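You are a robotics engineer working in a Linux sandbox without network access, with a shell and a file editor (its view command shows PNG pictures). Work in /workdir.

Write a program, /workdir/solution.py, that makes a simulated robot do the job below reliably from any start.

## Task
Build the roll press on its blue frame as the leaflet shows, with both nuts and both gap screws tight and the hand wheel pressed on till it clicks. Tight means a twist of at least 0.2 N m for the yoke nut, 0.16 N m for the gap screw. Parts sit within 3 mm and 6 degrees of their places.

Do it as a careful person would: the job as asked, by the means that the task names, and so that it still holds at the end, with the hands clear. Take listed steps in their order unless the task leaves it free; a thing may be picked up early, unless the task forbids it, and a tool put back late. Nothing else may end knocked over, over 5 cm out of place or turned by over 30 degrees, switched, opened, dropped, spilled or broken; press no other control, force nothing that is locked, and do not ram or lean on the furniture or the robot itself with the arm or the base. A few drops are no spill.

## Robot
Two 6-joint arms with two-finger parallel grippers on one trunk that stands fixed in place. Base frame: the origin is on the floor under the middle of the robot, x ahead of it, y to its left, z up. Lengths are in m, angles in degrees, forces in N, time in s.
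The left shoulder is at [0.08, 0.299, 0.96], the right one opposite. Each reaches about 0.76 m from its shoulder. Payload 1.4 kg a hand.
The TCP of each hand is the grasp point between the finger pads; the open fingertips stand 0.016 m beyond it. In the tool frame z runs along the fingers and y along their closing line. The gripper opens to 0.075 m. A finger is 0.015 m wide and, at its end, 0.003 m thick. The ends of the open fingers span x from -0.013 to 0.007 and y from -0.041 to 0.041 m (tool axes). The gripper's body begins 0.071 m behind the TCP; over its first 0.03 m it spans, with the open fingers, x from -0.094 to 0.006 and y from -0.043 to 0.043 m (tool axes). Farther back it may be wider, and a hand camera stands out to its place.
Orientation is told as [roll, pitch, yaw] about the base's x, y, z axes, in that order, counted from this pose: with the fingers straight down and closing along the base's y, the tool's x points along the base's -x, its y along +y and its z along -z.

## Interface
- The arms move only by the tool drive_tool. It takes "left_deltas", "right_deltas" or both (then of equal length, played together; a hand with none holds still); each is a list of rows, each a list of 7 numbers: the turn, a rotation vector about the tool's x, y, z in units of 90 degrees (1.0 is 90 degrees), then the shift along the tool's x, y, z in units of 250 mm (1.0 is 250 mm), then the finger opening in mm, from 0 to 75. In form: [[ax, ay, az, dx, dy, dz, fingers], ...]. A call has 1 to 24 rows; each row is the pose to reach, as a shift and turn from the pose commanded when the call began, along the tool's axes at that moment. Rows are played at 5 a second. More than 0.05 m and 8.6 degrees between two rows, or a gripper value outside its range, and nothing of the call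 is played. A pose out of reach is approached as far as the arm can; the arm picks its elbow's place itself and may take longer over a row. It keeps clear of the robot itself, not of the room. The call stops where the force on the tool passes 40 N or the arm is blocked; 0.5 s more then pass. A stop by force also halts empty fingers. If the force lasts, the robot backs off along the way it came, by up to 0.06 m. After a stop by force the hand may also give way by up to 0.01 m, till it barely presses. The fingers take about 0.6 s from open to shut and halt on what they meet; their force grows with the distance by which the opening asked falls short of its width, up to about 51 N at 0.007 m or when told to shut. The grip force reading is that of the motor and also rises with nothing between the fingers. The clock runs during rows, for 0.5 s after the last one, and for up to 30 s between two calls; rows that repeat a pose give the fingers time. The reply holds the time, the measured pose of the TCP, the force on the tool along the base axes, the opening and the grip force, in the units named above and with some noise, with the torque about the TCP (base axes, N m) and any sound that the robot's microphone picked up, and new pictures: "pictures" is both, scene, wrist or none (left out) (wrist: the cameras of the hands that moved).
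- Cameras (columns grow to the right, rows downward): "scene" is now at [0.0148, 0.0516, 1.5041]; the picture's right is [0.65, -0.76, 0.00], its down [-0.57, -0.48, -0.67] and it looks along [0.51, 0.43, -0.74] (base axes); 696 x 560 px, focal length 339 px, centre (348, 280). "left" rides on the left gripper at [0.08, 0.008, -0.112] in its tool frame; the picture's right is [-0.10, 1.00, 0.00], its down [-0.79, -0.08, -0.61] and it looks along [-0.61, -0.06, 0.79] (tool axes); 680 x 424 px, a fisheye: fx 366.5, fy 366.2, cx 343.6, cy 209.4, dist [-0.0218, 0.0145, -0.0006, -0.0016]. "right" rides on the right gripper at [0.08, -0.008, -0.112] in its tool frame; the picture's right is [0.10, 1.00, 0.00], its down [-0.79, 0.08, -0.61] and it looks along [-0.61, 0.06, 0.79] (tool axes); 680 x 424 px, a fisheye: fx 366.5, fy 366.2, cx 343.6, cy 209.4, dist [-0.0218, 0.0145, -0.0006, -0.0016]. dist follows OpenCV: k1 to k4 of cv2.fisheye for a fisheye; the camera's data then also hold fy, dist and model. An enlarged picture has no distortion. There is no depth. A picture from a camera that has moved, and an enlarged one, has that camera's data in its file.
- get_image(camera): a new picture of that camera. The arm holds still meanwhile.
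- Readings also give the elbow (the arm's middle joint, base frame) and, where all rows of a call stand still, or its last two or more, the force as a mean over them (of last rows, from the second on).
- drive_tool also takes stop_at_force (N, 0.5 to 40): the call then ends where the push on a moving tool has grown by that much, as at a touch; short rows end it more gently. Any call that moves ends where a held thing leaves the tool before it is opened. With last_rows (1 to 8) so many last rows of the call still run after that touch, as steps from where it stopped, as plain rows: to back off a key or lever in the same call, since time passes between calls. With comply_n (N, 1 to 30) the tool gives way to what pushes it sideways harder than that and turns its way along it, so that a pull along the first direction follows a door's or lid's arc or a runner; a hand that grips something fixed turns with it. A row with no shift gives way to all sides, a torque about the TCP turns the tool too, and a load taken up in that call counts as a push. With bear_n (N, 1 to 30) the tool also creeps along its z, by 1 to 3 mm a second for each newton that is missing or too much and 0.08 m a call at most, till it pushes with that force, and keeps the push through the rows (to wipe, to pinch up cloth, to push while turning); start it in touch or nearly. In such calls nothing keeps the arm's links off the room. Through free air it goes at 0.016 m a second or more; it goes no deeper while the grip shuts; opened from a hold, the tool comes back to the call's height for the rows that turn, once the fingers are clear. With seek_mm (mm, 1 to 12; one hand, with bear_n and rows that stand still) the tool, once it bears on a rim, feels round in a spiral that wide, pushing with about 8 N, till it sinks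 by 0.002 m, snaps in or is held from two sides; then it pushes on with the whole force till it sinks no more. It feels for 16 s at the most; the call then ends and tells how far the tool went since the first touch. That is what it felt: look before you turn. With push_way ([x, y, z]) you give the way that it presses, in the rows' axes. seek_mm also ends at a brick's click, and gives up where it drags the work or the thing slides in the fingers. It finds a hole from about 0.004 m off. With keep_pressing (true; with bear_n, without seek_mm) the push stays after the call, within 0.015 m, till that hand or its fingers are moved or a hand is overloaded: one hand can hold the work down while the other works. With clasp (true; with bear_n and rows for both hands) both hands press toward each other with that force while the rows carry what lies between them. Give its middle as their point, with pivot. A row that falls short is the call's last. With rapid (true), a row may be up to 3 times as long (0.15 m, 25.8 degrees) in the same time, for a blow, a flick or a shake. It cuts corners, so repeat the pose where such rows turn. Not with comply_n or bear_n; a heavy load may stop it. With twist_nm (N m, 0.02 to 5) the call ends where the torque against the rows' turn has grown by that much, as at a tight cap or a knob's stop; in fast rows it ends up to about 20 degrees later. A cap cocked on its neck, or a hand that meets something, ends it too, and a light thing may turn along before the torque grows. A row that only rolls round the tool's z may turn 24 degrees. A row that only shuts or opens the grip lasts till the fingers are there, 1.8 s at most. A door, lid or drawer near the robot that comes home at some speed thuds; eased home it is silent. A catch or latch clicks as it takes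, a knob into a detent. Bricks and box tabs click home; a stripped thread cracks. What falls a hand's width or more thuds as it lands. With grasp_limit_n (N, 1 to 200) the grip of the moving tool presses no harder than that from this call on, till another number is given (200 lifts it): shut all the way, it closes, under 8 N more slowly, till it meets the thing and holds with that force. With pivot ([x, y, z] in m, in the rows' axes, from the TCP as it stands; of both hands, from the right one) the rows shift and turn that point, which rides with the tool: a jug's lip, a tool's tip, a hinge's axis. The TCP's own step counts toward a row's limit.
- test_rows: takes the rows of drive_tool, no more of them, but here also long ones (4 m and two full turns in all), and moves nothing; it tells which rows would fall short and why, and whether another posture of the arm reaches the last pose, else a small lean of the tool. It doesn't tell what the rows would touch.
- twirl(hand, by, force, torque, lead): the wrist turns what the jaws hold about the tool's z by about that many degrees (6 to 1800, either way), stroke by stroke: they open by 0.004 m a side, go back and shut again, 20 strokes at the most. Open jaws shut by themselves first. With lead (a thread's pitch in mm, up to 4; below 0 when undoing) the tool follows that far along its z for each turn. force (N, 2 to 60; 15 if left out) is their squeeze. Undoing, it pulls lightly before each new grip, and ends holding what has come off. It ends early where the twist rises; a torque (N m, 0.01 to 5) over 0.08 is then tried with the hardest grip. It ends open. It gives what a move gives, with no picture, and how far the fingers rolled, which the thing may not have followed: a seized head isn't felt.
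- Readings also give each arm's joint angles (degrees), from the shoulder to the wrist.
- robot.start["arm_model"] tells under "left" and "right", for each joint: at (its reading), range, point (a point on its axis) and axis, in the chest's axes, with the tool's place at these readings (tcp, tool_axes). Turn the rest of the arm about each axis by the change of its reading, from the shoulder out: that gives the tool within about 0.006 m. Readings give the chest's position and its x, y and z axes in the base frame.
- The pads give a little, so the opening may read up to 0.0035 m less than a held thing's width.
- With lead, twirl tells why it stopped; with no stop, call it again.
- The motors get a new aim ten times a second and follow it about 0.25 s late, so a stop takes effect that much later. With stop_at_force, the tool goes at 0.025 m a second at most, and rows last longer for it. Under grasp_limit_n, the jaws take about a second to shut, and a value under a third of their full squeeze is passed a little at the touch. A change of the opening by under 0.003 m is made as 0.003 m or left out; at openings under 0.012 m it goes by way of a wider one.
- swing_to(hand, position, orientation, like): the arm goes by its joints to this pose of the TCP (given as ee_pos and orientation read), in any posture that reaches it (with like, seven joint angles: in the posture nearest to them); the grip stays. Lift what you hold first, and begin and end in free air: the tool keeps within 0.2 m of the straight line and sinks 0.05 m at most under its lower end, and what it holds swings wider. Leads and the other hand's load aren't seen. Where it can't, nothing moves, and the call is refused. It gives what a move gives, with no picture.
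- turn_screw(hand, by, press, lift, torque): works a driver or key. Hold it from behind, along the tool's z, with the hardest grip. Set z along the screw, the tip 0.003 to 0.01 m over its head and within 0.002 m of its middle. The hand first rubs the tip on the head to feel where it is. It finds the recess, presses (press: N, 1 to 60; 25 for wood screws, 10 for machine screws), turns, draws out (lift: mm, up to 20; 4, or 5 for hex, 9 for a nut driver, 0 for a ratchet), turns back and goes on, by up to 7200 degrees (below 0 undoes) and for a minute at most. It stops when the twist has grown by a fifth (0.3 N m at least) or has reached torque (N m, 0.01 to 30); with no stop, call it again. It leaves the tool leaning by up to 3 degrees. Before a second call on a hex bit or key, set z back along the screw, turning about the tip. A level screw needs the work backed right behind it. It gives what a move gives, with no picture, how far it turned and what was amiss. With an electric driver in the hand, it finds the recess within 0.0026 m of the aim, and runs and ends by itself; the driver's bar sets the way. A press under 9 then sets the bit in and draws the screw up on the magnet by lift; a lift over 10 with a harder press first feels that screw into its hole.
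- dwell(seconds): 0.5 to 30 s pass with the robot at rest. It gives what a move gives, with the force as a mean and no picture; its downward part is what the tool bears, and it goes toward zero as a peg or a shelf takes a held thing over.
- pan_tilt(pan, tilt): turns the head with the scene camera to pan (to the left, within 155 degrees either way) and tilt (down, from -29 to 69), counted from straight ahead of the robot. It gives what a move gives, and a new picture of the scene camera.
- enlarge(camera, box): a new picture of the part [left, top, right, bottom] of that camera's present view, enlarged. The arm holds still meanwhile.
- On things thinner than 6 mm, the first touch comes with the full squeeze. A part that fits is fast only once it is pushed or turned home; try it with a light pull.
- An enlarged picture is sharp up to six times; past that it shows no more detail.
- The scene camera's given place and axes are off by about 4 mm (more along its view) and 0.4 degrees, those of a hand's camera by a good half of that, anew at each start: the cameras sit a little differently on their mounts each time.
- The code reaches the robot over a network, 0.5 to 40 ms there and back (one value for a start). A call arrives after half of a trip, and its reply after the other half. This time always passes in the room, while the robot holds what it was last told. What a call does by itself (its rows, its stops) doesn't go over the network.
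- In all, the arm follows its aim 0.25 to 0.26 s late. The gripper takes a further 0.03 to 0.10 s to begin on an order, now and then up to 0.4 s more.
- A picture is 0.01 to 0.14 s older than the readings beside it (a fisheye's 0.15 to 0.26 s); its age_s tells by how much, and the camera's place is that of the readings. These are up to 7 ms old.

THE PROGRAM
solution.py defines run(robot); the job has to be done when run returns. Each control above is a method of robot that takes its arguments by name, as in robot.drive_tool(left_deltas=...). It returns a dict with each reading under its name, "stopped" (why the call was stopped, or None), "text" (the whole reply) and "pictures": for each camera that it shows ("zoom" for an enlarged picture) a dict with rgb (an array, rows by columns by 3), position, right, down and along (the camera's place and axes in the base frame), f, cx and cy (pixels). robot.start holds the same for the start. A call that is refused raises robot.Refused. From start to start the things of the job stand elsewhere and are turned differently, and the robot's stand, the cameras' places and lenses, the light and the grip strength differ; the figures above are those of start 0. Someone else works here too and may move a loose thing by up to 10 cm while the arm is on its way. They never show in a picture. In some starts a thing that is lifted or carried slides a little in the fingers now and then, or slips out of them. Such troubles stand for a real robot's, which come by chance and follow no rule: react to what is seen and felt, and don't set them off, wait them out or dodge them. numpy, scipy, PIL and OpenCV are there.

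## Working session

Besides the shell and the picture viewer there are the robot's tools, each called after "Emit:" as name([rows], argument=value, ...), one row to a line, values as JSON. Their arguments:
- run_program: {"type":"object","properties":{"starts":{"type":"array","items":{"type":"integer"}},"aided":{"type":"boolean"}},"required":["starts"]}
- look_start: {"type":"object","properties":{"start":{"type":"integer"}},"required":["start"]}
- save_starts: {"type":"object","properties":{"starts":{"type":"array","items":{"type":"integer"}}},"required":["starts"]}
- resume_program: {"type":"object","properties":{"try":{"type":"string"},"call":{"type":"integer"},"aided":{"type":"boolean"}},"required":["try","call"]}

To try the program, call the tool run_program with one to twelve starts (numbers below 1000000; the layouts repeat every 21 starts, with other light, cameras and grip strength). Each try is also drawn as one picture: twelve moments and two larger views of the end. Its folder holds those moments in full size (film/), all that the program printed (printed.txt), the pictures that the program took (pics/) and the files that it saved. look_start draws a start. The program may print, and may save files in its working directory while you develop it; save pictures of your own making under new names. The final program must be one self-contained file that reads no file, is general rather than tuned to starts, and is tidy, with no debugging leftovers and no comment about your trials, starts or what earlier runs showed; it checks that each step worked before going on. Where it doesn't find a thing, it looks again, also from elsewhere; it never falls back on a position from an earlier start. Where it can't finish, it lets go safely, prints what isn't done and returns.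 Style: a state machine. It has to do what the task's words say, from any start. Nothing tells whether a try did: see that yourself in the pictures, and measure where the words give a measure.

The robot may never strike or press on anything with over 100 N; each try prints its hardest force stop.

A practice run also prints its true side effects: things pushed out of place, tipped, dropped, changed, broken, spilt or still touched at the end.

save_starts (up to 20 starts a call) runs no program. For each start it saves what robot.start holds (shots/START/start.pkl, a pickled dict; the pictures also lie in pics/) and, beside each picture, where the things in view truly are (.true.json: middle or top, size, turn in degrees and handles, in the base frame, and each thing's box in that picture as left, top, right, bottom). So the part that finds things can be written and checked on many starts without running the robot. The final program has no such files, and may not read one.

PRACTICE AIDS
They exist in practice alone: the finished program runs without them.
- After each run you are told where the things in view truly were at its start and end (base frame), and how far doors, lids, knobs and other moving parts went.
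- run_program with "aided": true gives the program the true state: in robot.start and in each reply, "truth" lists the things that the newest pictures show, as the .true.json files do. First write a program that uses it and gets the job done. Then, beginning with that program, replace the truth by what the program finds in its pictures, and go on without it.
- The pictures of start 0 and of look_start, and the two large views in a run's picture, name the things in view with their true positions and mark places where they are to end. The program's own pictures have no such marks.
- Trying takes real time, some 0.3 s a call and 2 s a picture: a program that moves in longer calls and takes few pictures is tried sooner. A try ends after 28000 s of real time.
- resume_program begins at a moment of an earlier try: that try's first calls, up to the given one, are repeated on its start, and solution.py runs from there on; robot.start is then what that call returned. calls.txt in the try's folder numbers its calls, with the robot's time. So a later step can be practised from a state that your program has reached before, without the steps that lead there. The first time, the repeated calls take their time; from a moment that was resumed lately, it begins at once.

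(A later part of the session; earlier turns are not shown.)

```bash
cd /workdir; sed -n 1,360p src/j_job.py
```

```text
# ---------------------------------------------------------------- the job

PARKED, LEANING = np.array([[0, 10, 95, 60, 90, 0], [25, 42, 62, 50, 90, 0]]) * DEG
PATIENCE = 8  # the setbacks at one step after which the job is given up
# Where its guides are tried if it does not go in at once: along the hand's reach and along its closing line.
FEELERS = np.array([(0, 0), (0, 0), (1.5, 0), (-1.5, 0), (0, 1), (0, -1), (3, 0), (-3, 0), (4.5, 0), (-4.5, 0)]) * MM
PITCH = 1.25 * MM
TIGHT = {NUT: 0.2, SCREW: 0.16}
DRAG, FREE_TWIST = 0.1, 0.1  # what the joints' friction adds to the reading of a twist, and the most that a free thread takes
NEARLY_DOWN = 3 * MM


def tolerance(across, along, turn, line, axle=np.zeros(3)):
    """Weights for a miss: so much across a line, so much along it, and so much of a turn count as 1.
    A turn about the axle matters little."""
    weights = np.zeros((6, 6))
    weights[:3, :3] = (np.eye(3) - np.outer(line, line)) / across + np.outer(line, line) / along
    weights[3:, 3:] = (np.eye(3) - 0.7 * np.outer(axle, axle)) / turn
    return weights


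def carried_over(T, doubt):
    """A pose's covariance, given in some axes, in the axes of T as seen from those."""
    R = T[:3, :3].T
    A = np.block([[R, -R @ skew(T[:3, 3])], [np.zeros((3, 3)), R]])
    return A @ doubt @ A.T


def fit_in_guides(view, seat, blockers):
    """The best fit of a part that is in its seat or on its way there; in doubt, the seated one."""
    kind = seat.kind
    info = np.linalg.inv(np.linalg.inv(spread((0.5, 0.5, 1.5), 1)) + np.outer(kind.spin, kind.spin) * (8 * DEG) ** 2)
    rises = np.arange(0, seat.entry + 4 * MM, 3 * MM)
    fits = [search_pose(kind.shape, seat.at(rise), info, view, blockers, 0, kind.spins) for rise in rises]
    fit = max(fits, key=lambda f: f.merit + 0.08 * (seat.rise(f.T) < 2.5 * MM))
    note("check", seat.name, round(fit.share, 2), fit.count, pose_step(seat.T, fit.T) / UNITS, round(fits[0].merit, 2), round(max(f.merit for f in fits[2:]), 2))  # DEV
    return fit


def pushing(force):
    return np.r_[force, 0, 0, 0]


class Job:
    """A state machine: each state is a method that returns the next one. A step that fails raises Trouble."""

    def __init__(self, robot):
        self.robot = robot
        self.hands, self.arms = [Arm(robot, hand) for hand in SIDE], []  # all arms, and those that reach the frame
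        self.seats = press_seats()  # the ones that are still empty
        self.pan = robot.start["head pan, tilt"][0]
        self.bench = self.wide = self.busy = self.move = self.winding = None
        self.height = None  # how far the nut or screw that is on its thread has still to go
        self.troubles, self.failed, self.searched = [], [], False

    def run(self, state):
        while state and len(self.troubles) < PATIENCE + 5:
            checkpoint(self, state)  # DEV
            try:
                state = state()
            except (Trouble, ValueError, self.robot.Refused) as trouble:
                note("TROUBLE", traceback.format_exc() if isinstance(trouble, ValueError) else trouble)  # DEV
                self.troubles.append(str(trouble))
                state = self.recover
        if self.seats:
            print(f"Stopped: {self.troubles[-1]}. Not done: {', '.join(seat.name for seat in self.seats)}.")
        else:
            print("The roll press is built.")

    def recover(self):
        """Get the hand free, then go on from what is seen."""
        arm, move = self.busy, self.move
        if move:
            self.failed.append((move.arm, move.grip))
            move.arm.aim_known = False
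        if arm and arm.load:
            return self.put_back if len(self.troubles) < PATIENCE + 2 else self.let_go
        if arm and arm.opening < arm.width - 2 * MM:
            arm.grip(arm.width + 6 * MM)
        if len(self.troubles) >= PATIENCE:
            return self.finish
        if self.bench is None:
            return self.begin
        return self.inspect if self.height is not None or move and self.over_seat(move.arm) else self.survey

    def let_go(self):
        """Lower a part that can be brought nowhere until it rests on what is under it, and leave it there."""
        arm = self.busy
        height = lowest(arm.load.kind.shape, arm.held())
        arm.anchor()
        arm.go(shifted(arm.tool(), -height * EZ), free=False, stop_at_force=8)
        arm.unload()
        arm.grip(arm.width + 8 * MM)
        arm.anchor()
        arm.go(shifted(arm.tool(), 50 * MM * EZ))
        return self.finish

    def finish(self):
        self.park()

    # ---- moving about

    def parked(self, arm):
        return PARKED + JOINT[0] * (-SIDE[arm.hand] * self.pan - 80) * DEG

    def travel(self, arm, goal):
        """Take an arm, with what it holds, to a tool pose or to joint angles; the other arm makes room first."""
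        if self.busy not in (None, arm):
            self.park()
        arm.aim_known &= arm is self.busy and arm.load is not None
        self.busy = arm
        for berth in (15 * MM, 20 * MM, 45 * MM):
            arm.anchor()
            arm.follow(passage(arm, arm.solve(goal)[0] if goal.ndim == 2 else goal, self.bench.solids(), berth))
            if not arm.stopped:
                return
            if berth > 15 * MM:
                arm.anchor()
                arm.follow(way_back(arm, 60 * MM), free=False)
        raise Trouble("the arm is held up on its way")

    def park(self):
        if self.busy is not None:
            self.travel(self.busy, self.parked(self.busy))
            self.busy = None

    def blockers(self, arm=None, without=None):
        """What may hide things from a camera."""
        things = [(shape, T, -CHEST_MARGIN * MM if shape is CHEST else 0.5 * MM) for shape, T in self.bench.solids(without)]
        return things + ([(hand_shape(arm.hand, arm.width, False), arm.tool(), 1.5 * MM)] if arm else [])

    def least_share(self, kind):
        """How much of a part's outline a picture must confirm; less after each setback."""
        return max(0.3, kind.sure - 0.05 * len(self.troubles))

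    # ---- getting to know the bench

    def begin(self):
        """Swing the arms out of the view and find the frame."""
        for arm in self.hands:
            arm.swing(self.parked(arm))
        for turn in (0, 45, -45, 90, -90):
            self.wide = View(self.robot.pan_tilt(pan=float(np.clip(self.pan + turn, -150, 150)), tilt=54)["pictures"]["scene"])
            frame = find_frame(self.robot, self.wide)
            if frame is not None:
                break
        else:
            raise Trouble("the blue frame is not to be seen")
        self.wide.T = inv(frame) @ self.wide.told
        self.bench = Bench(inv(turned(frame, self.wide.told[:3, 3], np.cross(frame[:3, 2], EZ))), find_leaflet(self.wide))
        for arm in self.hands:
            arm.stand(self.bench.base)
        note("frame", frame[:3, 3], heading(frame) / DEG)  # DEV
        return self.survey

    def close_up(self, points):
        return enlarged(self.robot, self.wide, points)

    def take_stock(self, views, close_up, arm=None):
        """List the loose parts from these pictures; one that they do not show stays where it was last seen."""
        kinds, known, self.bench.parts = [seat.kind for seat in self.seats], self.bench.parts, []
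        blockers = self.blockers(arm)
        found = detect(views, kinds, blockers)
        for part in [p for p in found if p.certain()] + known + found:
            places = sum(LOOKS[kind] is LOOKS[part.kind] for kind in kinds)
            if sum(LOOKS[p.kind] is LOOKS[part.kind] for p in self.bench.parts) < places and not any(map(part.overlaps, self.bench.parts)):
                self.bench.add(part)
        rolls = [part for part in self.bench.parts if part.kind in ROLLS]
        ends = [measure_roll(roll, close_up, blockers) if roll in found else float(roll.kind is UPPER_ROLL) for roll in rolls]
        for roll, end in zip(rolls, ends):
            roll.kind = UPPER_ROLL if LOWER_ROLL not in kinds or end > (np.mean(ends) if len(ends) > 1 else 0.3) else LOWER_ROLL
        note("stock", len(self.bench.parts), "of", len(kinds), np.array(ends), [(p.kind.name[:6], np.round(p.middle()[:2] / MM).astype(int).tolist(), round(float(p.merit), 2)) + (() if p.stand or p.T[2, 2] > 0.9 else (p.T[2, :3].round(1).tolist(),)) for p in self.bench.parts if p in found and not any(norm(p.middle() - k.middle()) < 0.012 for k in known)])  # DEV

    def survey(self):
        """Look over the whole bench with the head camera."""
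        self.park()
        size = np.diff(BENCH_AREA, axis=0)[0] / (2, 4)
        middles = [np.r_[BENCH_AREA[0] + size * (i + 0.5, j + 0.5), 0] for i in range(2) for j in range(4)]
        views = [self.close_up(around(middle, size / 2 + 0.02, (0, 0.04))) for middle in middles]
        keep_views(views)  # DEV
        self.take_stock(list(filter(None, views)), self.close_up)
        self.searched = False
        return self.choose if self.arms else self.calibrate

    def calibrate(self):
        """Each arm that reaches the frame looks at it from several sides."""
        useful = []
        for arm in self.hands:
            views = [(0.06 * EZ, 0, 5, 0.38), (0.06 * EZ, 35, 5, 0.32), (0.06 * EZ, -35, 5, 0.32), (0.08 * EZ, 0, 40, 0.3)]
            if norm(apply(arm.base, shoulder(arm.hand))[:2]) > 0.7:
                continue
            fits = 0
            for target, *how in views:
                T = vantage(arm, target, self.bench.solids(), *how)
                if T is not None:
                    self.travel(arm, T)
                    search = (0.08, 0.03, 0.02, 0.02)[fits]
                    view = arm.look(around(np.zeros(3), 0.1 + search, (0, 0.12)))
                    fits += arm.locate(view, FRAME, np.eye(4), np.zeros((6, 6)), self.blockers(arm)[1:], search, 0.4).share >= 0.4
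            if fits < 2:
                raise Trouble("a hand camera does not find the frame")
            useful.append(arm)
        if not useful:
            raise Trouble("the frame is out of reach")
        note("calibrated", [(a.hand, a.state[BASE] / MM, a.state[OFFSETS] / DEG) for a in useful])  # DEV
        self.arms = useful
        return self.choose

    def search(self):
        """Look for missing parts: behind each shoulder while that arm leans away, then with the hand cameras,
        first where the last part was handled."""
        self.searched = True
        for arm in self.arms:
            shade = self.wide.on_level(self.wide.project(apply(arm.base, shoulder(arm.hand)) + 0.1 * EZ), 0)
            if (BENCH_AREA[0] < shade[:2]).all() and (shade[:2] < BENCH_AREA[1]).all():
                self.travel(arm, LEANING)
                views = [self.close_up(around(shade + y * EY, 0.15, (0, 0.04))) for y in (-0.08, 0.08)]
                keep_views(views)  # DEV
                self.take_stock(list(filter(None, views)), self.close_up, arm)
        near = self.move.part.middle() if self.move else np.zeros(3)
        spots = [np.array([x, y, 0]) for x in (-0.17, 0.1) for y in (-0.42, -0.17, 0.1, 0.35)]
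        for spot in sorted(spots, key=lambda spot: norm((spot - near)[:2])):
            if len(self.bench.parts) >= len(self.seats):
                break
            arm = min(self.arms, key=lambda a: norm(apply(a.base, shoulder(a.hand)) - spot))
            poses = (vantage(arm, spot, self.bench.solids(), turn, -35, 0.33) for turn in (0, 45, -45, 90, -90))
            T = next((T for T in poses if T is not None), None)
            if T is not None:
                self.travel(arm, T)
                view = arm.look()
                keep_views([view])  # DEV
                self.take_stock([view], arm.look, arm)
        return self.choose

    # ---- taking a part

    def choose(self):
        """Plan the next move."""
        if not self.seats or len(self.troubles) >= PATIENCE:
            return self.finish
        if len(self.bench.parts) < len(self.seats) and not self.searched:
            return self.search
        seat, self.move = self.seats[0], None
        parts = [part for part in self.bench.parts if part.kind is seat.kind]
        if not parts:
            raise Trouble(f"no {seat.kind.name} is to be seen")
        self.move = move = best_move(self.arms, parts, seat, self.bench, self.failed)
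        if move is None:
            raise Trouble(f"no arm can bring the {seat.name} to its place")
        note("plan", seat.name, move.seat.name[:5], move.note, (move.part.T @ move.take)[:3, 2], (move.seat.T @ move.give)[:3, 2], move.release / MM)  # DEV
        return self.pick

    def sight_part(self, search, strictness):
        """Fit the part that is to be taken in a new picture; tells how far it lies from where it was thought to."""
        move = self.move
        arm, part, kind, before = move.arm, move.part, move.part.kind, move.part.T
        view = arm.look(around(part.middle(), 0.8 * kind.shape.size + search, (-0.02, 0.02)))
        blockers, least = self.blockers(arm, part), strictness * self.least_share(kind)
        fit = arm.locate(view, kind.shape, before, kind.doubt(before, 3, 3, 0.7 if part.stand else 0.2), blockers, search, least, kind.guesses)
        note("part", kind.name, round(fit.share, 2), pose_step(before, fit.T) / UNITS)  # DEV
        if fit.share < least:
            self.bench.parts.remove(part)
            raise Trouble(f"the {kind.name} is not where it was seen")
        if kind is LOWER_ROLL and (long_end(view, fit.T, blockers) or 0) > 0.5:
            for roll in [p for p in self.bench.parts if p.kind in ROLLS]:
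                roll.kind = UPPER_ROLL if roll is part else LOWER_ROLL
            raise Trouble("the roll under the hand is the upper one")
        part.T, grasp = kind.levelled(before, fit.T), before @ move.take
        move.take = kind.own_turn(part.T[:3, :3].T @ before[:3, :3]) @ move.take
        step = pose_step(grasp, part.T @ move.take)
        return norm(step[:3]) + 0.04 * norm(step[3:])

    def pick(self):
        move = self.move
        arm, part = move.arm, move.part
        hover = hover_over(part.kind) * EZ
        arm.opening = move.grip.wide
        self.travel(arm, shifted(part.T @ move.take, hover))
        if self.sight_part(15 * MM, 1) > 15 * MM:
            self.troubles.append(f"the {part.kind.name} does not stay in its place")
            return self.choose
        above = shifted(part.T @ move.take, hover)
        if norm((above - arm.tool())[:2, 3]) > 4 * MM:
            arm.go(above)
        arm.go(part.T @ move.take)
        if self.sight_part(4 * MM, 0.75) > 8 * MM:
            self.troubles.append(f"the {part.kind.name} does not stay in its place")
            arm.go(shifted(arm.tool(), hover))
            return self.choose
        T = part.T @ move.take
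        if arm.settle(T, T[:3, 3], tolerance(1.5 * MM, 1.5 * MM, 2 * DEG, EZ), 10) > 1.6:
            raise Trouble(f"the fingers do not get round the {part.kind.name}")
        arm.grip(0)
        note("width", arm.width / MM, move.grip.width / MM)  # DEV
        if abs(arm.width + 0.5 * MM - move.grip.width) > 3 * MM:
            raise Trouble(f"the grip on the {part.kind.name} failed")
        self.bench.parts.remove(part)
        arm.take(part.kind, step_pose(move.take, pose_step(T, arm.tool()) * (1, 0, 1, 0, 1, 0)))
        arm.go(shifted(arm.tool(), hover))
        return self.carry

    # ---- bringing it

    def tool_for(self, rise):
        """The tool's pose that brings the held part to its seat, so far short of it."""
        move, hold = self.move, self.move.arm.hold()
        return move.seat.at(rise) @ move.seat.kind.own_turn(move.give[:3, :3] @ hold[:3, :3].T) @ hold

    def rise(self):
        return self.move.seat.rise(self.move.arm.held())

    def over_seat(self, arm):
        move = self.move
        return move.seat in self.seats and norm((move.seat.T @ move.give - arm.tool())[:2, 3]) < 40 * MM

    def sight_press(self, arm, seat, part, search):
        """Fit the frame in a new picture, around the seat that is being filled by a part with this pose.
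        Gives that picture, or None if it does not show the frame."""
        yoked = all(other.kind is not YOKE for other in self.seats)
        for reach, least in ((search, 0.3), (search + 12 * MM, 0.2)):
            others = [b for b in self.blockers(arm)[1:] if not (yoked and b[0] is YOKE.shape)] + [(seat.kind.shape, part, 2 * MM)]
            view = arm.look(around(apply(seat.at(seat.entry), seat.kind.shape.middle), 0.07, (-0.07, 0.03)))
            fit = arm.locate(view, YOKED if yoked else FRAME, np.eye(4), np.zeros((6, 6)), others, reach, least)
            if fit.share >= least:
                return view
            note("  poor frame", fit.share)  # DEV
            arm.doubt[LOCAL, LOCAL] += np.linalg.inv(spread(3, 0.2))
        return None

    def sight_frame(self, search=3 * MM):
        if not self.sight_press(self.move.arm, self.move.seat, self.move.arm.held(), search):
            raise Trouble("the hand camera does not find the frame")

    def sight_held(self):
        """Fit the held part in a close picture, if need be as one that has slid or turned; tells whether it is seen."""
        arm, kind = self.move.arm, self.move.seat.kind
        T, grip, blockers = arm.held(), inv(arm.hold()), self.blockers(arm)
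        nods = [inv(grip) @ turned(grip, 8 * MM * EZ, a * DEG * EY) for a in (-30, -20, -10, 10, 20, 30)]
        if seen_edges(kind.shape, T, arm.lens.at(arm.camera()), blockers)[4].sum() < 15:
            return False
        for margin, doubt, guesses in ((4 * MM, spread(2, (0.7, 2, 0.7)), []), (15 * MM, spread((6, 2, 6), (2, 15, 2)), nods)):
            view = arm.look(np.vstack([apply(shifted(T, margin * e), kind.shape.cloud) for e in (EZ, -EZ, EY, -EY, EX, -EX)]), 70)
            info = np.linalg.inv(carried_over(grip, np.linalg.inv(doubt)) + np.outer(kind.spin, kind.spin) * (8 * DEG) ** 2)
            fit = search_pose(kind.shape, arm.held(), info, view, self.blockers(arm), margin + MM, kind.guesses + guesses)
            note("held", round(fit.share, 2), fit.count, pose_step(arm.held(), fit.T) / UNITS)  # DEV
            if fit.share >= self.least_share(kind):
                arm.load.seen = inv(view.T) @ fit.T
                return True
        return False

    def revise(self):
        """Make sure that the part can be put in as it now lies in the fingers."""
        seat = self.move.seat
        slide = pose_step(seat.T @ self.move.give, self.tool_for(0))
        if norm(slide[:3]) > 5 * MM or norm(slide[3:]) > 6 * DEG:
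            move = revised_move(self.move, self.bench)
            note("revised", slide / UNITS, move and move.release / MM)  # DEV
            if move is None:
                raise Trouble(f"the {seat.name} has slid in the fingers")
            self.move = move
```

```bash
cd /workdir; sed -n 360,700p src/j_job.py
```

```text
            self.move = move

    def carry(self):
        arm, seat = self.move.arm, self.move.seat
        self.travel(arm, self.tool_for(seat.approach))
        if seat not in self.seats:
            return self.lay_down
        self.sight_frame(10 * MM)
        if not self.sight_held():
            raise Trouble(f"the {seat.name} is not seen in the fingers")
        self.revise()
        narrow = seat.approach > seat.entry + 25 * MM and seat.kind is TABLE
        weights = tolerance((1.2 if narrow else 1.5) * MM, 8 * MM, 2 * DEG, seat.way, seat.T[:3, :3] @ seat.kind.spin[3:])
        arm.settle(self.tool_for(seat.approach), seat.tip(seat.approach), weights, 6 if narrow else 3)
        return self.insert

    def put_back(self):
        """Take a part that cannot be put in as it is held back to the bench."""
        move = self.move
        arm, part = move.arm, move.part
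        if self.over_seat(arm):
            arm.go(shifted(arm.tool(), min(0, self.rise() - move.seat.approach) * move.seat.way), free=False)
        self.move = best_set_down(move, self.bench)
        if self.move is None:
            arm.take(part.kind, move.take)
            self.move = Move(arm, move.grip, part, move.take, spare_seat(part.kind, part.T), move.take, 0.0)
        return self.carry

    def lay_down(self):
        """Set the part on the bench. One that has turned too far in the fingers is left to right itself there."""
        move = self.move
        arm, seat, seen = move.arm, move.seat, move.arm.load.seen
        self.sight_held()
        if Spot([arm], seat.kind, seat.T, self.bench.solids(), present_holds(arm)).best(move.grip)[0] == np.inf:
            arm.load.seen = seen
        arm.go(self.tool_for(8 * MM))
        arm.settle(self.tool_for(6 * MM), seat.tip(6 * MM), tolerance(3 * MM, 2 * MM, 2 * DEG, EZ), 3)
        self.advance(-2 * MM, 1.5)
        T = arm.held()
        arm.unload()
        arm.grip(move.grip.wide)
        self.bench.add(Part(seat.kind, shifted(seat.T, (apply(T, seat.kind.shape.middle) - apply(seat.T, seat.kind.shape.middle)) * (1, 1, 0)),
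                            move.part.stand if seat.T is move.part.T else None))
        arm.go(shifted(arm.tool(), seat.approach * EZ))
        return self.choose

    # ---- putting it in

    def lead(self):
        """The joints' step that advances the held part by a metre, and how that shifts and turns the part. As few joints
        as possible share in it: friction then holds the others where they are."""
        arm, way = self.move.arm, self.move.seat.way
        J = arm.slopes(arm.angles(), self.move.seat.tip(self.rise()))
        joints = [1] if way[2] < 0 else [0] if abs(unit(J[:3, 0]) @ way) > 0.9 else [0, 3]
        step = np.linalg.lstsq(J[:3, joints], way, rcond=None)[0] @ JOINT[joints]
        step /= way @ J[:3] @ step
        return step, J[:3] @ step, J[3:] @ step

    def advance(self, rise, push=None, relax=True):
        """Move the held part in or out, up to this rise; with a push, it may meet something."""
        arm, way = self.move.arm, self.move.seat.way
        options = {} if push is None else dict(push=pushing(push * way), free=False)
        arm.follow([arm.angles() + (self.rise() - rise) * self.lead()[0]], relax=relax, **options)

    def standoff(self):
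        """How far before its guides the part is lined up."""
        return (5 + 3 * self.move.arm.stretch() * (self.move.seat.kind is TABLE)) * MM

    def align(self, shift):
        """Creep to where an advance leads the part into its guides, until a picture confirms the place."""
        arm, seat = self.move.arm, self.move.seat
        lever = {YOKE: 70, LOWER_ROLL: 40, UPPER_ROLL: 40, WHEEL: 27, TABLE: 32}.get(seat.kind, 20)
        standoff = self.standoff()
        for _ in range(4):
            if self.rise() < seat.entry + 2 * MM:
                self.advance(seat.entry + standoff)
            arm.anchor()
            self.sight_frame()
            _, line, turn = self.lead()
            point, start = seat.tip(seat.entry), shift - standoff * line
            T = shifted(turned(self.tool_for(seat.entry), point, -standoff * turn), start)
            weights = tolerance(0.7 * MM, standoff - 1 * MM, 0.7 / lever, unit(line), seat.T[:3, :3] @ seat.kind.spin[3:])
            if norm(weights @ arm.miss(T, point + start)) < 1 + 0.4 * arm.stretch():
                return
            miss = arm.settle(T, point + start, weights, 6)
        if miss > 5:
            raise Trouble(f"the {seat.name} cannot be lined up")

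    def depth(self):
        """How far the held part is in its guides, allowing for the bending of the arm under its push."""
        arm, seat = self.move.arm, self.move.seat
        push = max(0.0, -(arm.force + arm.weight * EZ) @ seat.way)
        return seat.entry - self.rise() - push * (seat.way @ arm.slopes(arm.angles())[:3]) ** 2 @ (2 / RIGIDITY)

    def dive(self):
        """Lead the part into its guides; tells whether it went in."""
        arm, seat = self.move.arm, self.move.seat
        if seat.kind is TABLE:
            for depth in (14, 20, 26):
                if self.rise() > seat.entry - 3 * MM:
                    self.advance(seat.entry - depth * MM, 0, relax=False)
                    note("  down", offset(self), arm.force)  # DEV
        elif seat.kind in (NUT, SCREW, WHEEL):
            self.advance(seat.entry - 7 * MM, 2.5)
        else:
            for push in (0, 2.5, 5):
                self.advance(seat.entry - 7 * MM, push)
                note("dive", offset(self), self.depth() / MM, self.move.arm.force)  # DEV
                if self.depth() > min(4 * MM, max(2.5 * MM, seat.entry - self.move.release)):
                    return True
            return False
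        self.sight_press(arm, seat, arm.held(), 3 * MM)
        note("dive", offset(self), (seat.entry - self.rise()) / MM, self.move.arm.force)  # DEV
        if seat.kind is TABLE:
            return seat.entry - self.rise() > 1.8 * MM and norm((arm.held() - seat.T)[:2, 3]) < 3 * MM
        return seat.entry - self.rise() > (3 if seat.kind is WHEEL else 1.3) * MM

    def insert(self):
        arm, seat = self.move.arm, self.move.seat
        before = seat.entry + self.standoff()
        arm.go(self.tool_for(before + 2 * MM))
        far = unit(np.cross(seat.way, arm.tool()[:3, 1]))
        for tries, (along, aside) in enumerate(FEELERS):
            if tries % 3 == 1:
                self.advance(before)
                if not self.sight_held() and tries > 1:
                    arm.go(self.tool_for(seat.approach))
                    self.sight_held()
                    self.revise()
                    arm.go(self.tool_for(before + 2 * MM))
                self.revise()
            self.align(along * far + aside * np.cross(far, seat.way))
            if self.dive():
                return {NUT: self.start_thread, SCREW: self.start_thread, TABLE: self.release, WHEEL: self.press_on}.get(seat.kind, self.lower)
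        raise Trouble(f"the {seat.name} does not go in")

    def lower(self):
        move = self.move
        if self.rise() > move.release + 1.5 * MM:
            move.arm.go(self.tool_for(move.release - 1 * MM), stride=6 * MM, free=False)
        note("lowered", offset(self), move.release / MM, move.arm.force)  # DEV
        return self.release

    def press_on(self):
        """Slide the wheel along its shaft, then push harder and harder until it clicks."""
        arm, seat = self.move.arm, self.move.seat
        arm.heard = ""
        for push in (3, 8, 20, 26, 32, 37):
            force = push * seat.way
            route = np.vstack([arm.angles(), arm.line(self.tool_for(max(0.0, self.rise() - 12 * MM)), 5 * MM)])
            aims = arm.leading(route, np.r_[force, np.cross((arm.held() - arm.tool())[:3, 3], force)])[2]
            arm.send(aims + aims[-1:] * 3)
            note("push", push, offset(self), arm.force, arm.width / MM)  # DEV
            if "snap" in arm.heard or "click" in arm.heard:
                arm.send([arm.resting(arm.angles())] * 3)
                return self.release
        raise Trouble("the hand wheel does not click")

    def release(self):
        move = self.move
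        arm, seat = move.arm, move.seat
        T = self.tool_for(seat.approach)
        arm.unload()
        arm.grip(move.grip.loose)
        if seat.kind is TABLE:
            arm.go(shifted(arm.tool(), 14 * MM * EZ), free=False)
            arm.grip(40 * MM)
        arm.go(T)
        return self.complete if seat.kind is WHEEL else self.inspect

    def looks_at_seat(self):
        """Pictures of the seat, each with what hides things in it and the share of an outline that counts as seen:
        from where the hand is, from the head, then from other sides."""
        arm, seat = self.busy or self.move.arm, self.move.seat
        middle = apply(seat.T, seat.kind.shape.middle)
        yield self.sight_press(arm, seat, seat.T, 3 * MM), self.blockers(arm), 0.3
        self.park()
        yield self.close_up(around(middle, 0.1, (-0.03, 0.05))), self.blockers(), 0.6
        for turn in (25, -25):
            T = vantage(arm, middle, self.bench.solids(), turn, 5, 0.3)
            if T is not None:
                self.travel(arm, T)
                yield self.sight_press(arm, seat, seat.T, 10 * MM), self.blockers(arm), 0.3

    def inspect(self):
        """See that the part is in its seat. One that is stuck on its way there is taken anew."""
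        seat, rises, self.height = self.move.seat, [], None
        for view, blockers, least in self.looks_at_seat():
            fit = view and fit_in_guides(view, seat, blockers)
            if fit and fit.share > least:
                rises.append(seat.rise(fit.T))
                if seat.kind in THREADED:
                    self.height = rises[-1]
                    return self.reach_knob
                if rises[-1] < 2.5 * MM and seat.kind is not WHEEL:
                    return self.complete
        self.troubles.append(f"the {seat.name} is not in its place")
        if not rises:
            return self.survey
        self.bench.parts.append(Part(seat.kind, seat.at(np.median(rises))))
        return self.choose

    def complete(self):
        seat = self.seats.pop(0)
        self.bench.press.append((seat.kind.shape, seat.T))
        self.move = self.winding = self.height = None
        self.troubles, self.failed = [], []
        return self.choose

    # ---- turning nuts and screws

    def start_thread(self):
        """The first stroke, made with the grip that brought the part."""
        move = self.move
        arm, seat, route = move.arm, move.seat, [move.arm.angles()] * 2
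        for turn in np.arange(5, 101, 5) * DEG:
            T = turned(arm.tool(), seat.T[:3, 3], -turn * EZ)
            q, room = arm.solve(T)
            cramped = room < 8 * DEG or gap(hand_shape(arm.hand, move.grip.wide), T, self.bench.solids()) < 3 * MM
            if room < 0 or turn > FIRST_STROKE and cramped:
                break
            route.append(q)
        note("first stroke", 5 * len(route) - 10)  # DEV
        self.height = self.rise()
        arm.unload()
        arm.follow(paced(arm, route, STROKE_TURN, STROKE_PACE), pushing(3 * seat.way), False)
        arm.grip(move.grip.wide)
        arm.go(shifted(arm.tool(), 25 * MM * EZ))
        return self.reach_knob

    def sight_knob(self):
        """Measure how far the nut or screw has still to go, from where the line of sight to it meets its axis."""
        arm, seat = self.winding.arm, self.winding.seat
        kind, T = seat.kind, seat.at(self.height)
        self.sight_press(arm, seat, T, 4 * MM)
        view = arm.look(around(T[:3, 3], 0.02, (-0.005, kind.shape.high[2] + 0.005)), 70)
        fit = search_pose(kind.shape, T, spread((0.7, 0.7, 2), (0.3, 0.3, 10)), view, self.blockers(arm), 3 * MM, kind.spins)
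        knob = apply(fit.T, kind.shape.high * EZ)
        sight = knob - view.T[:3, 3]
        if fit.share > 0.3:
            self.height = max(0.0, seat.rise(shifted(fit.T, sight * ((T[:3, 3] - knob)[:2] @ sight[:2]) / (sight[:2] @ sight[:2]))))
        note("knob", round(fit.share, 2), pose_step(seat.T, fit.T) / UNITS, self.height / MM)  # DEV

    def reach_knob(self):
        seat = self.seats[0]
        w = self.winding = self.winding or best_winding(self.arms, seat, self.bench.solids())
        note("winding", w.arm.hand, w.grip.T[:3, 2], w.grip.pad / MM, w.low / DEG, w.high / DEG)  # DEV
        w.arm.opening = w.grip.wide
        self.bench.press.append((seat.kind.shape, seat.at(self.height)))
        try:
            self.travel(w.arm, w.tool(w.high, self.height + 25 * MM))
        finally:
            self.bench.press.pop()
        self.sight_knob()
        w.arm.go(w.tool(w.high, self.height))
        return self.wind

    def twist(self):
        """The torque with which the hand turns the part."""
        arm = self.winding.arm
        return (arm.torque + np.cross((arm.tool() - self.winding.seat.T)[:3, 3], arm.force))[2]

    def close_in(self, bearing, within):
        """Bring the open fingers round the middle of the knob."""
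        w = self.winding
        T = w.tool(bearing, self.height)
        w.arm.anchor()
        if w.arm.settle(T, apply(T, w.grip.pad), tolerance(within, within, 4 * DEG, EZ), 6) > 2:
            raise Trouble(f"the fingers do not get round the {w.seat.name}")

    def stroke(self):
        """Forth with a light grip, which slides once the part is down, and back with open fingers.
        Tells whether the part held against it."""
        w = self.winding
        arm, light = w.arm, w.grip.width - 4.5 * MM
        self.close_in(w.high, 2.5 * MM)
        arm.follow(w.arc(w.low, self.height), free=False, opening=light)
        empty, firm = arm.width < light + 1.2 * MM, arm.stopped or self.twist() > FREE_TWIST
        note("stroke", (inv(w.tool(w.low, self.height)) @ arm.tool())[:3, 3] / MM, arm.force, round(self.twist(), 2), arm.width / MM)  # DEV
        if arm.stopped or empty:
            arm.grip(w.grip.wide)
            arm.anchor()
            if self.height > NEARLY_DOWN or not firm:
                raise Trouble(f"the fingers lose the {w.seat.name}")
        self.height = max(0.0, self.height - PITCH * (w.high - w.low) / (2 * np.pi))
        arm.follow(w.arc(w.high, self.height), opening=w.grip.wide)
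        return firm

    def wind(self):
        """Some strokes, then a look at how far the part has come."""
        w, before = self.winding, self.height
        strokes = int(np.clip((before + 1 * MM) / PITCH * 2 * np.pi / (w.high - w.low), 2, 6))
        firm = any(self.stroke() and self.height < NEARLY_DOWN for _ in range(strokes))
        self.sight_knob()
        stalled = before - self.height < 0.2 * MM
        if self.height < NEARLY_DOWN and (firm or stalled):
            return self.tighten
        if stalled:
            raise Trouble(f"the {w.seat.name} does not go down")
        if before - self.height > 1 * MM:
            self.troubles = self.troubles[:-1]
        return self.wind

    def tighten(self):
        """Small steps with the hardest grip, until it slides or the twist is well past the one asked for."""
        w = self.winding
        arm, seat = w.arm, w.seat
        bearing = min(w.high, (w.low + w.high) / 2 + 20 * DEG)
        arm.follow(w.arc(bearing, self.height))
        self.close_in(bearing, 1.5 * MM)
        arm.grip(0)
        route = np.array([arm.solve(turned(arm.tool(), seat.T[:3, 3], -turn * DEG * EZ))[0] for turn in np.arange(0, 36, 2)])
        twists = [0.0, 0.0]
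        for aim in arm.leading(route)[2]:
            arm.send([aim] * 2)
            twists.append(self.twist() - DRAG)
            if arm.stopped or min(twists[-2:]) > 2 * TIGHT[seat.kind] or len(twists) > 7 and max(twists) < FREE_TWIST:
                break
        note("twists", np.array(twists))  # DEV
        arm.send([arm.resting(arm.angles())] * 2)
        arm.grip(w.grip.wide)
        self.sight_knob()
        arm.go(shifted(arm.tool(), 25 * MM * EZ))
        if sorted(twists)[-2] < TIGHT[seat.kind] + 0.03:
            raise Trouble(f"the {seat.name} is not tight")
        if self.height > NEARLY_DOWN:
            raise Trouble(f"the {seat.name} binds before it is down")
        return self.complete


def run(robot):
    if develop(robot):  # DEV
        return  # DEV
    job = Job(robot)
    job.run(job.begin)
```

```bash
cd /workdir; cat src/h_plan.py
```

```text
# ---------------------------------------------------------------- what goes where

class Seat:
    """A place for a part. Counted back along `way`: from where it comes straight on, where it meets its guides,
    and how far short it may be let go. Where it comes on, it leans by so much to spare the arm some reach."""

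    def __init__(self, kind, name, T, approach, entry=0.0, drop=0.0, way=-EZ, lean=0.0):
        self.kind, self.name, self.T, self.way = kind, name, T, way
        self.approach, self.entry, self.drop, self.lean = approach * MM, entry * MM, drop * MM, lean * DEG

    def at(self, rise):
        lean = self.lean * ramp(rise, self.entry + 7 * MM, self.approach)
        return shifted(turned(self.T, apply(self.T, self.kind.shape.middle), -lean * EY), -rise * self.way)

    def rise(self, T):
        """How far short of the seat the part is at T."""
        return float((apply(self.T, self.kind.shape.middle) - apply(T, self.kind.shape.middle)) @ self.way)

    def tip(self, rise):
        """The point of the part that must find the guides."""
        T, shape = self.at(rise), self.kind.shape
        lead = 0 if self.kind in ROLLS else ((shape.cloud - shape.middle) @ (self.way @ T[:3, :3])).max()
        return apply(T, shape.middle) + lead * self.way


def press_seats():
    """The seats in the order of the leaflet."""
    lower, upper = SILL_TOP + HALF_HIGH, SILL_TOP + HALF_HIGH + DOUBLE_HIGH
    yoke_top, over = POST_TOP + YOKE_HIGH, turned(np.eye(4), HALF.shape.middle, np.pi * EY)

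    def seat(kind, name, x, y, z, clear, guides, drop=0, turn=np.eye(4), lean=0):
        return Seat(kind, name, pose(np.array([x, y, z]) * MM) @ turn, clear - z, guides - z, drop, -EZ, lean)

    def pair(kind, name, x, z, guides, drop=0, turn=np.eye(4)):
        return [seat(kind, f"{side} {name}", -s * x, s * STAND_Y, z, STUD_TOP + 8, guides, drop, turn) for side, s in SIDE.items()]

    return [*pair(HALF, "lower half bearing", 0, SILL_TOP, POST_TOP, 45),
            seat(LOWER_ROLL, "lower roll", 0, 0, lower, STUD_TOP + 16, lower + 7),
            *pair(DOUBLE, "double bearing", 0, lower, POST_TOP, 28),
            seat(UPPER_ROLL, "upper roll", 0, 0, upper, STUD_TOP + 16, upper + 7),
            *pair(HALF, "upper half bearing", 0, upper, POST_TOP, 13, over),
            seat(YOKE, "yoke", 0, 0, POST_TOP, STUD_TOP + 20, STUD_TOP, 5),
            *pair(NUT, "yoke nut", STUD_X, yoke_top, STUD_TOP),
            *pair(SCREW, "gap screw", 0, upper + HALF_HIGH, yoke_top),
            seat(TABLE, "rear feed table", BLOCK_X, 0, BLOCK_TOP, 85, PEG_TOP, 7.5, lean=2),
            seat(TABLE, "front feed table", -BLOCK_X, 0, BLOCK_TOP, 55, PEG_TOP, 5),
            Seat(WHEEL, "hand wheel", pose(np.array([0, -HUB_SEAT - HUB_END, upper]) * MM), SHAFT_END - HUB_SEAT + 10,
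                 SHAFT_END - HUB_SEAT, 0, EY)]


class Bench:
    """What stands where: the press as far as it is built, the loose parts, their stands, the leaflet, the robot's chest."""

    def __init__(self, base, leaflet):
        self.base, self.fixtures = base, [(LEAFLET, leaflet), (CHEST, base)]
        self.press, self.parts, self.stands = [(FRAME, np.eye(4))], [], []
        self.top = list(FRAME.cloud[:4, :2])  # points that are known to lie on the bench

    def add(self, part):
        self.parts.append(part)
        self.top.append(part.middle()[:2])
        place = footing(part.T)
        if part.stand and all(norm((place - T)[:3, 3]) > 15 * MM for _, T in self.stands):
            self.stands.append((part.stand, place))

    def solids(self, without=None):
        return self.press + self.stands + [(p.kind.shape, p.T) for p in self.parts if p is not without] + self.fixtures

    def free_spots(self, size, without, count=6):
        """Places with room for a part of this size, well apart, the roomiest first."""
        hull = cv2.convexHull(np.float32(self.top))
        grid = np.stack(np.meshgrid(*[np.arange(*span, 0.015) for span in BENCH_AREA.T]), -1).reshape(-1, 2)
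        grid = grid[[cv2.pointPolygonTest(hull, tuple(p), True) > 0.01 for p in grid]]
        taken = np.vstack([apply(T, shape.skin)[:, :2] for shape, T in self.solids(without)])
        room = np.where((np.abs(grid) < FRAME.high[:2]).all(1), 0, cKDTree(taken).query(grid)[0])
        spots = []
        for i in np.argsort(0.15 * grid[:, 0] - np.minimum(room, size + 0.05)):
            if room[i] > min(size, 0.035) + 0.01 and all(norm(grid[i] - spot[:2]) > 0.07 for spot in spots):
                spots.append(np.r_[grid[i], 0])
        return spots[:count]


# ---------------------------------------------------------------- choosing arms and grips

FIRST_STROKE = 60 * DEG  # the least turn that the hand which brings a nut or screw must give it
STROKE_TURN, STROKE_PACE = 8 * DEG, np.array([5, 4, 5, 9, 9, 9]) * DEG  # of the tool and of the joints, in a row


def posture_cost(arm, tools, steps):
    """For many tool poses: the cost of standing in each, and after each of the steps; inf where out of reach."""
    room = np.min([arm.solve(step @ tools)[1] for step in steps], 0)
    tilt = np.arctan2(-tools[..., 2, 0], -tools[..., 2, 2]) / DEG
    cost = 2 * (1 - ramp(room, 0, 15 * DEG)) ** 2 + 8 * (1 - ramp(room, 0, 5.4 * DEG)) + 2 * tools[..., 2, 1] ** 2
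    return np.where(room < 0, np.inf, cost + 1.5 * (np.maximum(tilt - 20, 0) / 35) ** 2 + np.maximum(10 - tilt, 0) / 60)


def crowding(least, limit):
    """The cost of passing so near to something."""
    return np.inf if least < limit else 3 * max(0, 1 - least / (6 * MM)) ** 2


def hover_over(kind):
    """How far the hand rises from a grip until the part, or the fingers, are clear."""
    return {SCREW: 40, WHEEL: 55, YOKE: 30}.get(kind, 38) * MM


class Station:
    """A pose in which a part is taken or left. Its costs for each arm, grip and turn of the part count the arm's
    posture at first; what the hand may run into is added where a plan asks for it."""

    def __init__(self, arms, kind, T, steps, solids, holds):
        self.arms, self.kind, self.T, self.solids, self.holds = arms, kind, T, solids, holds
        self.costs, self.checked = np.full((len(arms),) + holds.shape[:2], np.inf, np.float32), {}
        tools = T @ holds
        fit = (tools[..., 2, 2] < -0.2) & (np.abs(tools[..., 2, 1]) < 0.65)
        fit[fit] = lowest(hand_shape("left", 0), tools[fit]) > -0.5 * MM
        for costs, arm in zip(self.costs, arms):
            costs[fit] = posture_cost(arm, tools[fit], steps)

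    def check(self, a, g, grip):
        """The full cost of the cheapest turn for an arm and a grip, the hold, and the rise at which to let go."""
        t = int(self.costs[a, g].argmin())
        if (a, g, t) not in self.checked:
            cost, self.checked[a, g, t] = self.hindrance(self.arms[a].hand, grip, self.holds[g, t])
            self.costs[a, g, t] += cost
        return self.costs[a, g, t], self.holds[g, t], self.checked[a, g, t]

    def best(self, grip):
        """The same for the truly cheapest turn, where there is just one arm and one grip."""
        while (0, 0, self.costs[0, 0].argmin()) not in self.checked:
            self.check(0, 0, grip)
        return self.check(0, 0, grip)


class Spot(Station):
    """A station on the bench."""

    def __init__(self, arms, kind, T, solids, holds, vacant=False):
        super().__init__(arms, kind, T, [np.eye(4), pose(hover_over(kind) * EZ)], solids, holds)
        self.vacant = vacant

    def hindrance(self, hand, grip, hold):
        if self.vacant and gap(self.kind.shape, self.T, self.solids, 10 * MM) < 10 * MM:
            self.costs[:] = np.inf
        shape, T = hand_shape(hand, grip.wide), self.T @ hold
        least = lowest(shape, T) + 2 * MM
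        for rise in (0, 12, 25, 40):
            if least >= 1.5 * MM:
                least = min(least, gap(shape, shifted(T, rise * MM * EZ), self.solids + [(self.kind.shape, self.T)]))
        return crowding(least, 1.5 * MM), 0.0


class Berth(Station):
    """A station in the press. A threaded part must also be turned there."""

    def __init__(self, arms, seat, solids, holds):
        self.seat = seat
        self.turns = [turned(np.eye(4), seat.T[:3, 3], -a * FIRST_STROKE * EZ) for a in (0.5, 1) if seat.kind in THREADED]
        steps = [seat.at(rise) @ inv(seat.T) for rise in (seat.drop / 2, seat.approach / 2, seat.approach)] + self.turns
        super().__init__(arms, seat.kind, seat.T, steps, solids, holds)

    def hindrance(self, hand, grip, hold):
        seat, shape = self.seat, hand_shape(hand, grip.loose)
        limit, passing = (-0.5 * MM, hand_shape(hand, grip.width)) if seat.kind is TABLE else (1.5 * MM, shape)
        least, best = 6 * MM, (np.inf, 0.0)
        rises = np.arange(seat.drop, seat.approach, 12 * MM)[1:]
        for T in [turn @ seat.T for turn in self.turns] + [seat.at(rise) for rise in [seat.drop, *rises, seat.approach]]:
            if least >= limit:
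                least = min(least, gap(passing, T @ hold, self.solids))
        for rise in np.linspace(seat.drop, 0, 1 + min(12, int(seat.drop / MM))):
            if crowding(least, limit) < best[0]:
                least = min(least, gap(shape, seat.at(rise) @ hold, self.solids))
                best = min(best, (crowding(least, limit) + 2 * rise / max(seat.drop, MM), rise))
        return best


class Move:
    """An arm takes a part with a grip and brings it to a seat. `take` and `give` are the tool's poses in the part's axes."""

    def __init__(self, arm, grip, part, take, seat, give, release):
        self.arm, self.grip, self.part, self.take = arm, grip, part, take
        self.seat, self.give, self.release = seat, give, release


def spare_seat(kind, T):
    return Seat(kind, "spare spot", T, hover_over(kind) / MM)


def spare_spots(arms, kind, bench, without, holds):
    """All the ways to lay a part down on a free place of the bench."""
    solids = bench.solids(without)
    return [Spot(arms, kind, pose(at, rot(yaw * EZ)) @ rest.T, solids, holds, True)
            for at in bench.free_spots(kind.shape.size, without) for rest in kind.rests if rest.stand is None
            for yaw in np.arange(0, rest.period - 1e-6, 15 * DEG)]


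def cheapest_path(costs, sources, fees, regrip, legs):
    """From a table of costs by station and by grip, with the goal in its last row: the total, and the legs as
    (station, grip, station), from one of the first `sources` stations. `regrip` is the cost of each further leg."""
    stages = costs[sources:-1]
    ahead, values = [costs[-1] + fees], []
    for _ in range(legs - 1):
        values.append((stages + ahead[-1]).min(1))
        ahead.append((stages + values[-1][:, None]).min(0) + fees + regrip)
    totals = costs[:sources] + np.array(ahead)[:, None]
    left, here, grip = np.unravel_index(totals.argmin(), totals.shape)
    path = []
    for leg in range(left - 1, -1, -1):
        stage = (stages[:, grip] + values[leg]).argmin()
        path.append((here, grip, sources + stage))
        here, grip = sources + stage, (stages[stage] + ahead[leg]).argmin()
    return totals.min(), path + [(here, grip, len(costs) - 1)]


def best_move(arms, parts, seat, bench, failed):
    """The first move on the cheapest way for one of the parts to the seat, or None. A part that no grip takes
    straight there is laid down on the way. Arms and grips that are listed as failed cost more."""
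    kind, count, regrip = seat.kind, len(seat.kind.grips), 4 + 0.7 * seat.kind.weight
    fees = np.float32([grip.cost + 1.5 * failed.count((arm, grip)) for arm in arms for grip in kind.grips])
    stations = [Spot(arms, kind, part.T, bench.solids(part), kind.holds) for part in parts]
    goal = Berth(arms, seat, bench.solids(parts[0] if len(parts) == 1 else None), kind.holds)
    goal.costs[:, [grip.cost == MAKESHIFT for grip in kind.grips]] = np.inf
    bound, best = 60.0, None
    for legs in (1, 4):
        if legs > 1 and bound > regrip + 4:
            stations += spare_spots(arms, kind, bench, parts[0] if len(parts) == 1 else None, kind.holds)
        row = stations + [goal]
        costs = np.array([station.costs.min(-1).ravel() for station in row])
        for _ in range(1500):
            hope, path = cheapest_path(costs, len(parts), fees, regrip, legs if len(stations) > len(parts) else 1)
            if hope > bound - 0.3 * len(path):
                break
            ends = [[row[i].check(*divmod(k, count), kind.grips[k % count]) for i in (start, end)] for start, k, end in path]
            total = sum(take[0] + give[0] + fees[k] + regrip for (take, give), (_, k, _) in zip(ends, path)) - regrip
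            if total < bound:
                (start, k, end), (take, give) = path[0], ends[0]
                target = seat if row[end] is goal else spare_seat(kind, row[end].T)
                bound, best = total, Move(arms[k // count], kind.grips[k % count], parts[start], take[1], target, *give[1:])
                best.note = round(float(total), 1), [(arms[k // count].hand[0], int(k % count)) for _, k, _ in path], _  # DEV
            for i in {i for start, _, end in path for i in (start, end)}:
                costs[i] = row[i].costs.min(-1).ravel()
    return best


def present_holds(arm):
    return np.array([[turn @ arm.hold() for turn in arm.load.kind.turns]])


def revised_move(move, bench):
    """The move as it must be made with the part as it now lies in the hand; None if it cannot be made so."""
    cost, give, release = Berth([move.arm], move.seat, bench.solids(), present_holds(move.arm)).best(move.grip)
    return Move(move.arm, move.grip, move.part, move.take, move.seat, give, release) if cost < np.inf else None


def best_set_down(move, bench):
    """A move that lays the part, as the arm now holds it, on a free place of the bench; None if there is none."""
    arm, kind = move.arm, move.part.kind
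    spots = spare_spots([arm], kind, bench, None, present_holds(arm))
    for _ in range(200 * bool(spots)):
        spot = min(spots, key=lambda s: s.costs.min() + 3 * (1 - s.T[2, :3] @ move.part.T[2, :3]))
        hope = spot.costs.min()
        cost, give, _ = spot.best(move.grip)
        if cost < hope + 0.3:
            return Move(arm, move.grip, move.part, move.take, spare_seat(kind, spot.T), give, 0.0)
    return None


class Winding:
    """How an arm turns a threaded part: with this grip, in strokes from the bearing `high` to `low`.
    A stroke is as long as one call allows, and keeps the elbow well bent."""

    def __init__(self, arm, seat, grip, solids):
        self.arm, self.seat, self.grip = arm, seat, grip
        shape, bearings = hand_shape(arm.hand, grip.wide), np.arange(-160, 161, 5) * DEG
        poses = np.array([self.tool(bearing, 0) for bearing in bearings])
        q, room = arm.solve(poses)
        free = (np.minimum(room, arm.solve(shifted(poses, seat.approach * EZ))[1]) > 8 * DEG) & (q[:, 2] > 50 * DEG)
        free[free] = [gap(shape, T, solids) > 2.5 * MM for T in poses[free]]
        rows = np.maximum((np.abs(np.diff(q, axis=0)) / STROKE_PACE).max(1), 5 * DEG / STROKE_TURN)
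        along = np.r_[0, np.cumsum(np.where(free[1:] & free[:-1], rows, 99))]
        ends = np.searchsorted(along, along + 17, "right") - 1
        first = np.argmax(bearings[ends] - bearings - 1e-3 * (along[ends] - along))
        self.low, self.high = bearings[first], bearings[ends[first]]

    def tool(self, bearing, rise):
        return self.seat.at(rise) @ pose(R=rot(bearing * EZ)) @ self.grip.T

    def arc(self, last, rise):
        """The joint angles from the present bearing to another, one set a row."""
        across = (inv(self.seat.T) @ self.arm.tool())[:3, 1]
        bearings = np.linspace(np.arctan2(-across[0], across[1]), last, 40)
        route = self.arm.solve(np.array([self.tool(bearing, rise) for bearing in bearings]))[0]
        return paced(self.arm, route, STROKE_TURN, STROKE_PACE)


def best_winding(arms, seat, solids):
    """The arm and grip with the longest stroke; deep and upright grips are liked better."""
    usual = seat.kind.grips[0]
    grips = [Grip(apply(usual.T, usual.pad) / MM, 0, tilt, usual.width / MM, cost + 25 * (tilt / 70) ** 4, (0, depth))
             for tilt in (0, 20, 40, 50, 60, 70) for depth, cost in ((4, 0), (7, 6), (10, 22))]
    choices = [Winding(arm, seat, grip, solids) for grip in grips for arm in arms]
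    return max(choices, key=lambda w: w.high - w.low - w.grip.cost * DEG)


# ---------------------------------------------------------------- routes

def ascent(arm, q, bodies, height):
    """The joint angles on the way up from q until everything in the hand is above `height`."""
    route = [q]
    while len(route) < 30 and min(lowest(shape, arm.tool(route[-1]) @ place) for shape, place in bodies) < height:
        q, room = arm.solve(shifted(arm.tool(route[-1]), 10 * MM * EZ))
        route.append(q if room > 3 * DEG else route[-1] - 1 * DEG * JOINT[1])
    return route


def paced(arm, route, turn=6.5 * DEG, joints=6.5 * DEG):
    """The route in even steps, one a row, with a gentle start and end."""
    poses = [arm.tool(q) for q in route]
    steps = np.array([pose_step(a, b) for a, b in zip(poses, poses[1:])]).reshape(-1, 2, 3)
    lengths = np.c_[np.linalg.norm(steps, axis=2) / (32 * MM, turn), np.abs(np.diff(route, axis=0)) / joints]
    along = np.r_[0, np.cumsum(lengths.max(1) + 1e-6)]
    pace = np.ones(int(along[-1] + 2.3))
    pace[[0, -1]] = 0.35
    marks = np.cumsum(pace) / pace.sum() * along[-1]
    return np.array([np.interp(marks, along, joint) for joint in np.transpose(route)]).T


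def way_back(arm, distance):
    """The route by which the arm came, backward, up to where the tool was so far from here."""
    route = [arm.angles()]
    for q in arm.trail[::-1]:
        route.append(q)
        if norm((arm.tool(q) - arm.tool())[:3, 3]) > distance:
            break
    return paced(arm, route)


def passage(arm, goal, solids, berth):
    """The lowest route to the joint angles `goal` that keeps the hand and its load so far from the solids."""
    def room(q):
        T = arm.tool(q)
        return min(min(gap(shape, T @ place, solids, berth + 5 * MM), lowest(shape, T @ place)) for shape, place in bodies)

    bodies = [(hand_shape(arm.hand, max(arm.opening, arm.width)), np.eye(4))]
    if arm.load:
        bodies.append((arm.load.kind.shape, inv(arm.hold())))
    start = arm.angles()
    near = norm((arm.tool(goal) - arm.tool())[:2, 3]) < 50 * MM
    routes = []
    for height in np.array([0] * near + [80, 110, 140, 170, 200, 240]) * MM:
        up, down = ascent(arm, start, bodies, height), ascent(arm, goal, bodies, height)
        across = np.linspace(up[-1], down[-1], 3 + int(np.abs(up[-1] - down[-1]).max() / (2 * DEG)))
        route = up + list(across[1:-1]) + down[::-1]
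        least = min(room(q) for q in across)
        routes.append((least, route))
        if least >= (min(room(start), room(goal)) - 1 * MM if height == 0 else berth):
            return paced(arm, route)
    return paced(arm, max(routes, key=lambda r: r[0])[1])


def vantage(arm, target, solids, turn, least_tilt, distance):
    """A tool pose from which the hand camera looks straight at the target, turned so far from the arm's own
    direction; None if the arm reaches none."""
    toward = target - apply(arm.base, shoulder(arm.hand))
    for tilt in np.arange(least_tilt, 61, 5) * DEG:
        R = tool_axes(tilt, np.arctan2(toward[1], toward[0]) + turn * DEG)
        T = pose(target - R @ (arm.mount[:3, 3] + distance * arm.mount[:3, 2]), R)
        shape = hand_shape(arm.hand, 75 * MM)
        if arm.solve(T)[1] > 10 * DEG and min(lowest(shape, T), gap(shape, T, solids, 40 * MM)) >= 40 * MM:
            return T
    return None
```

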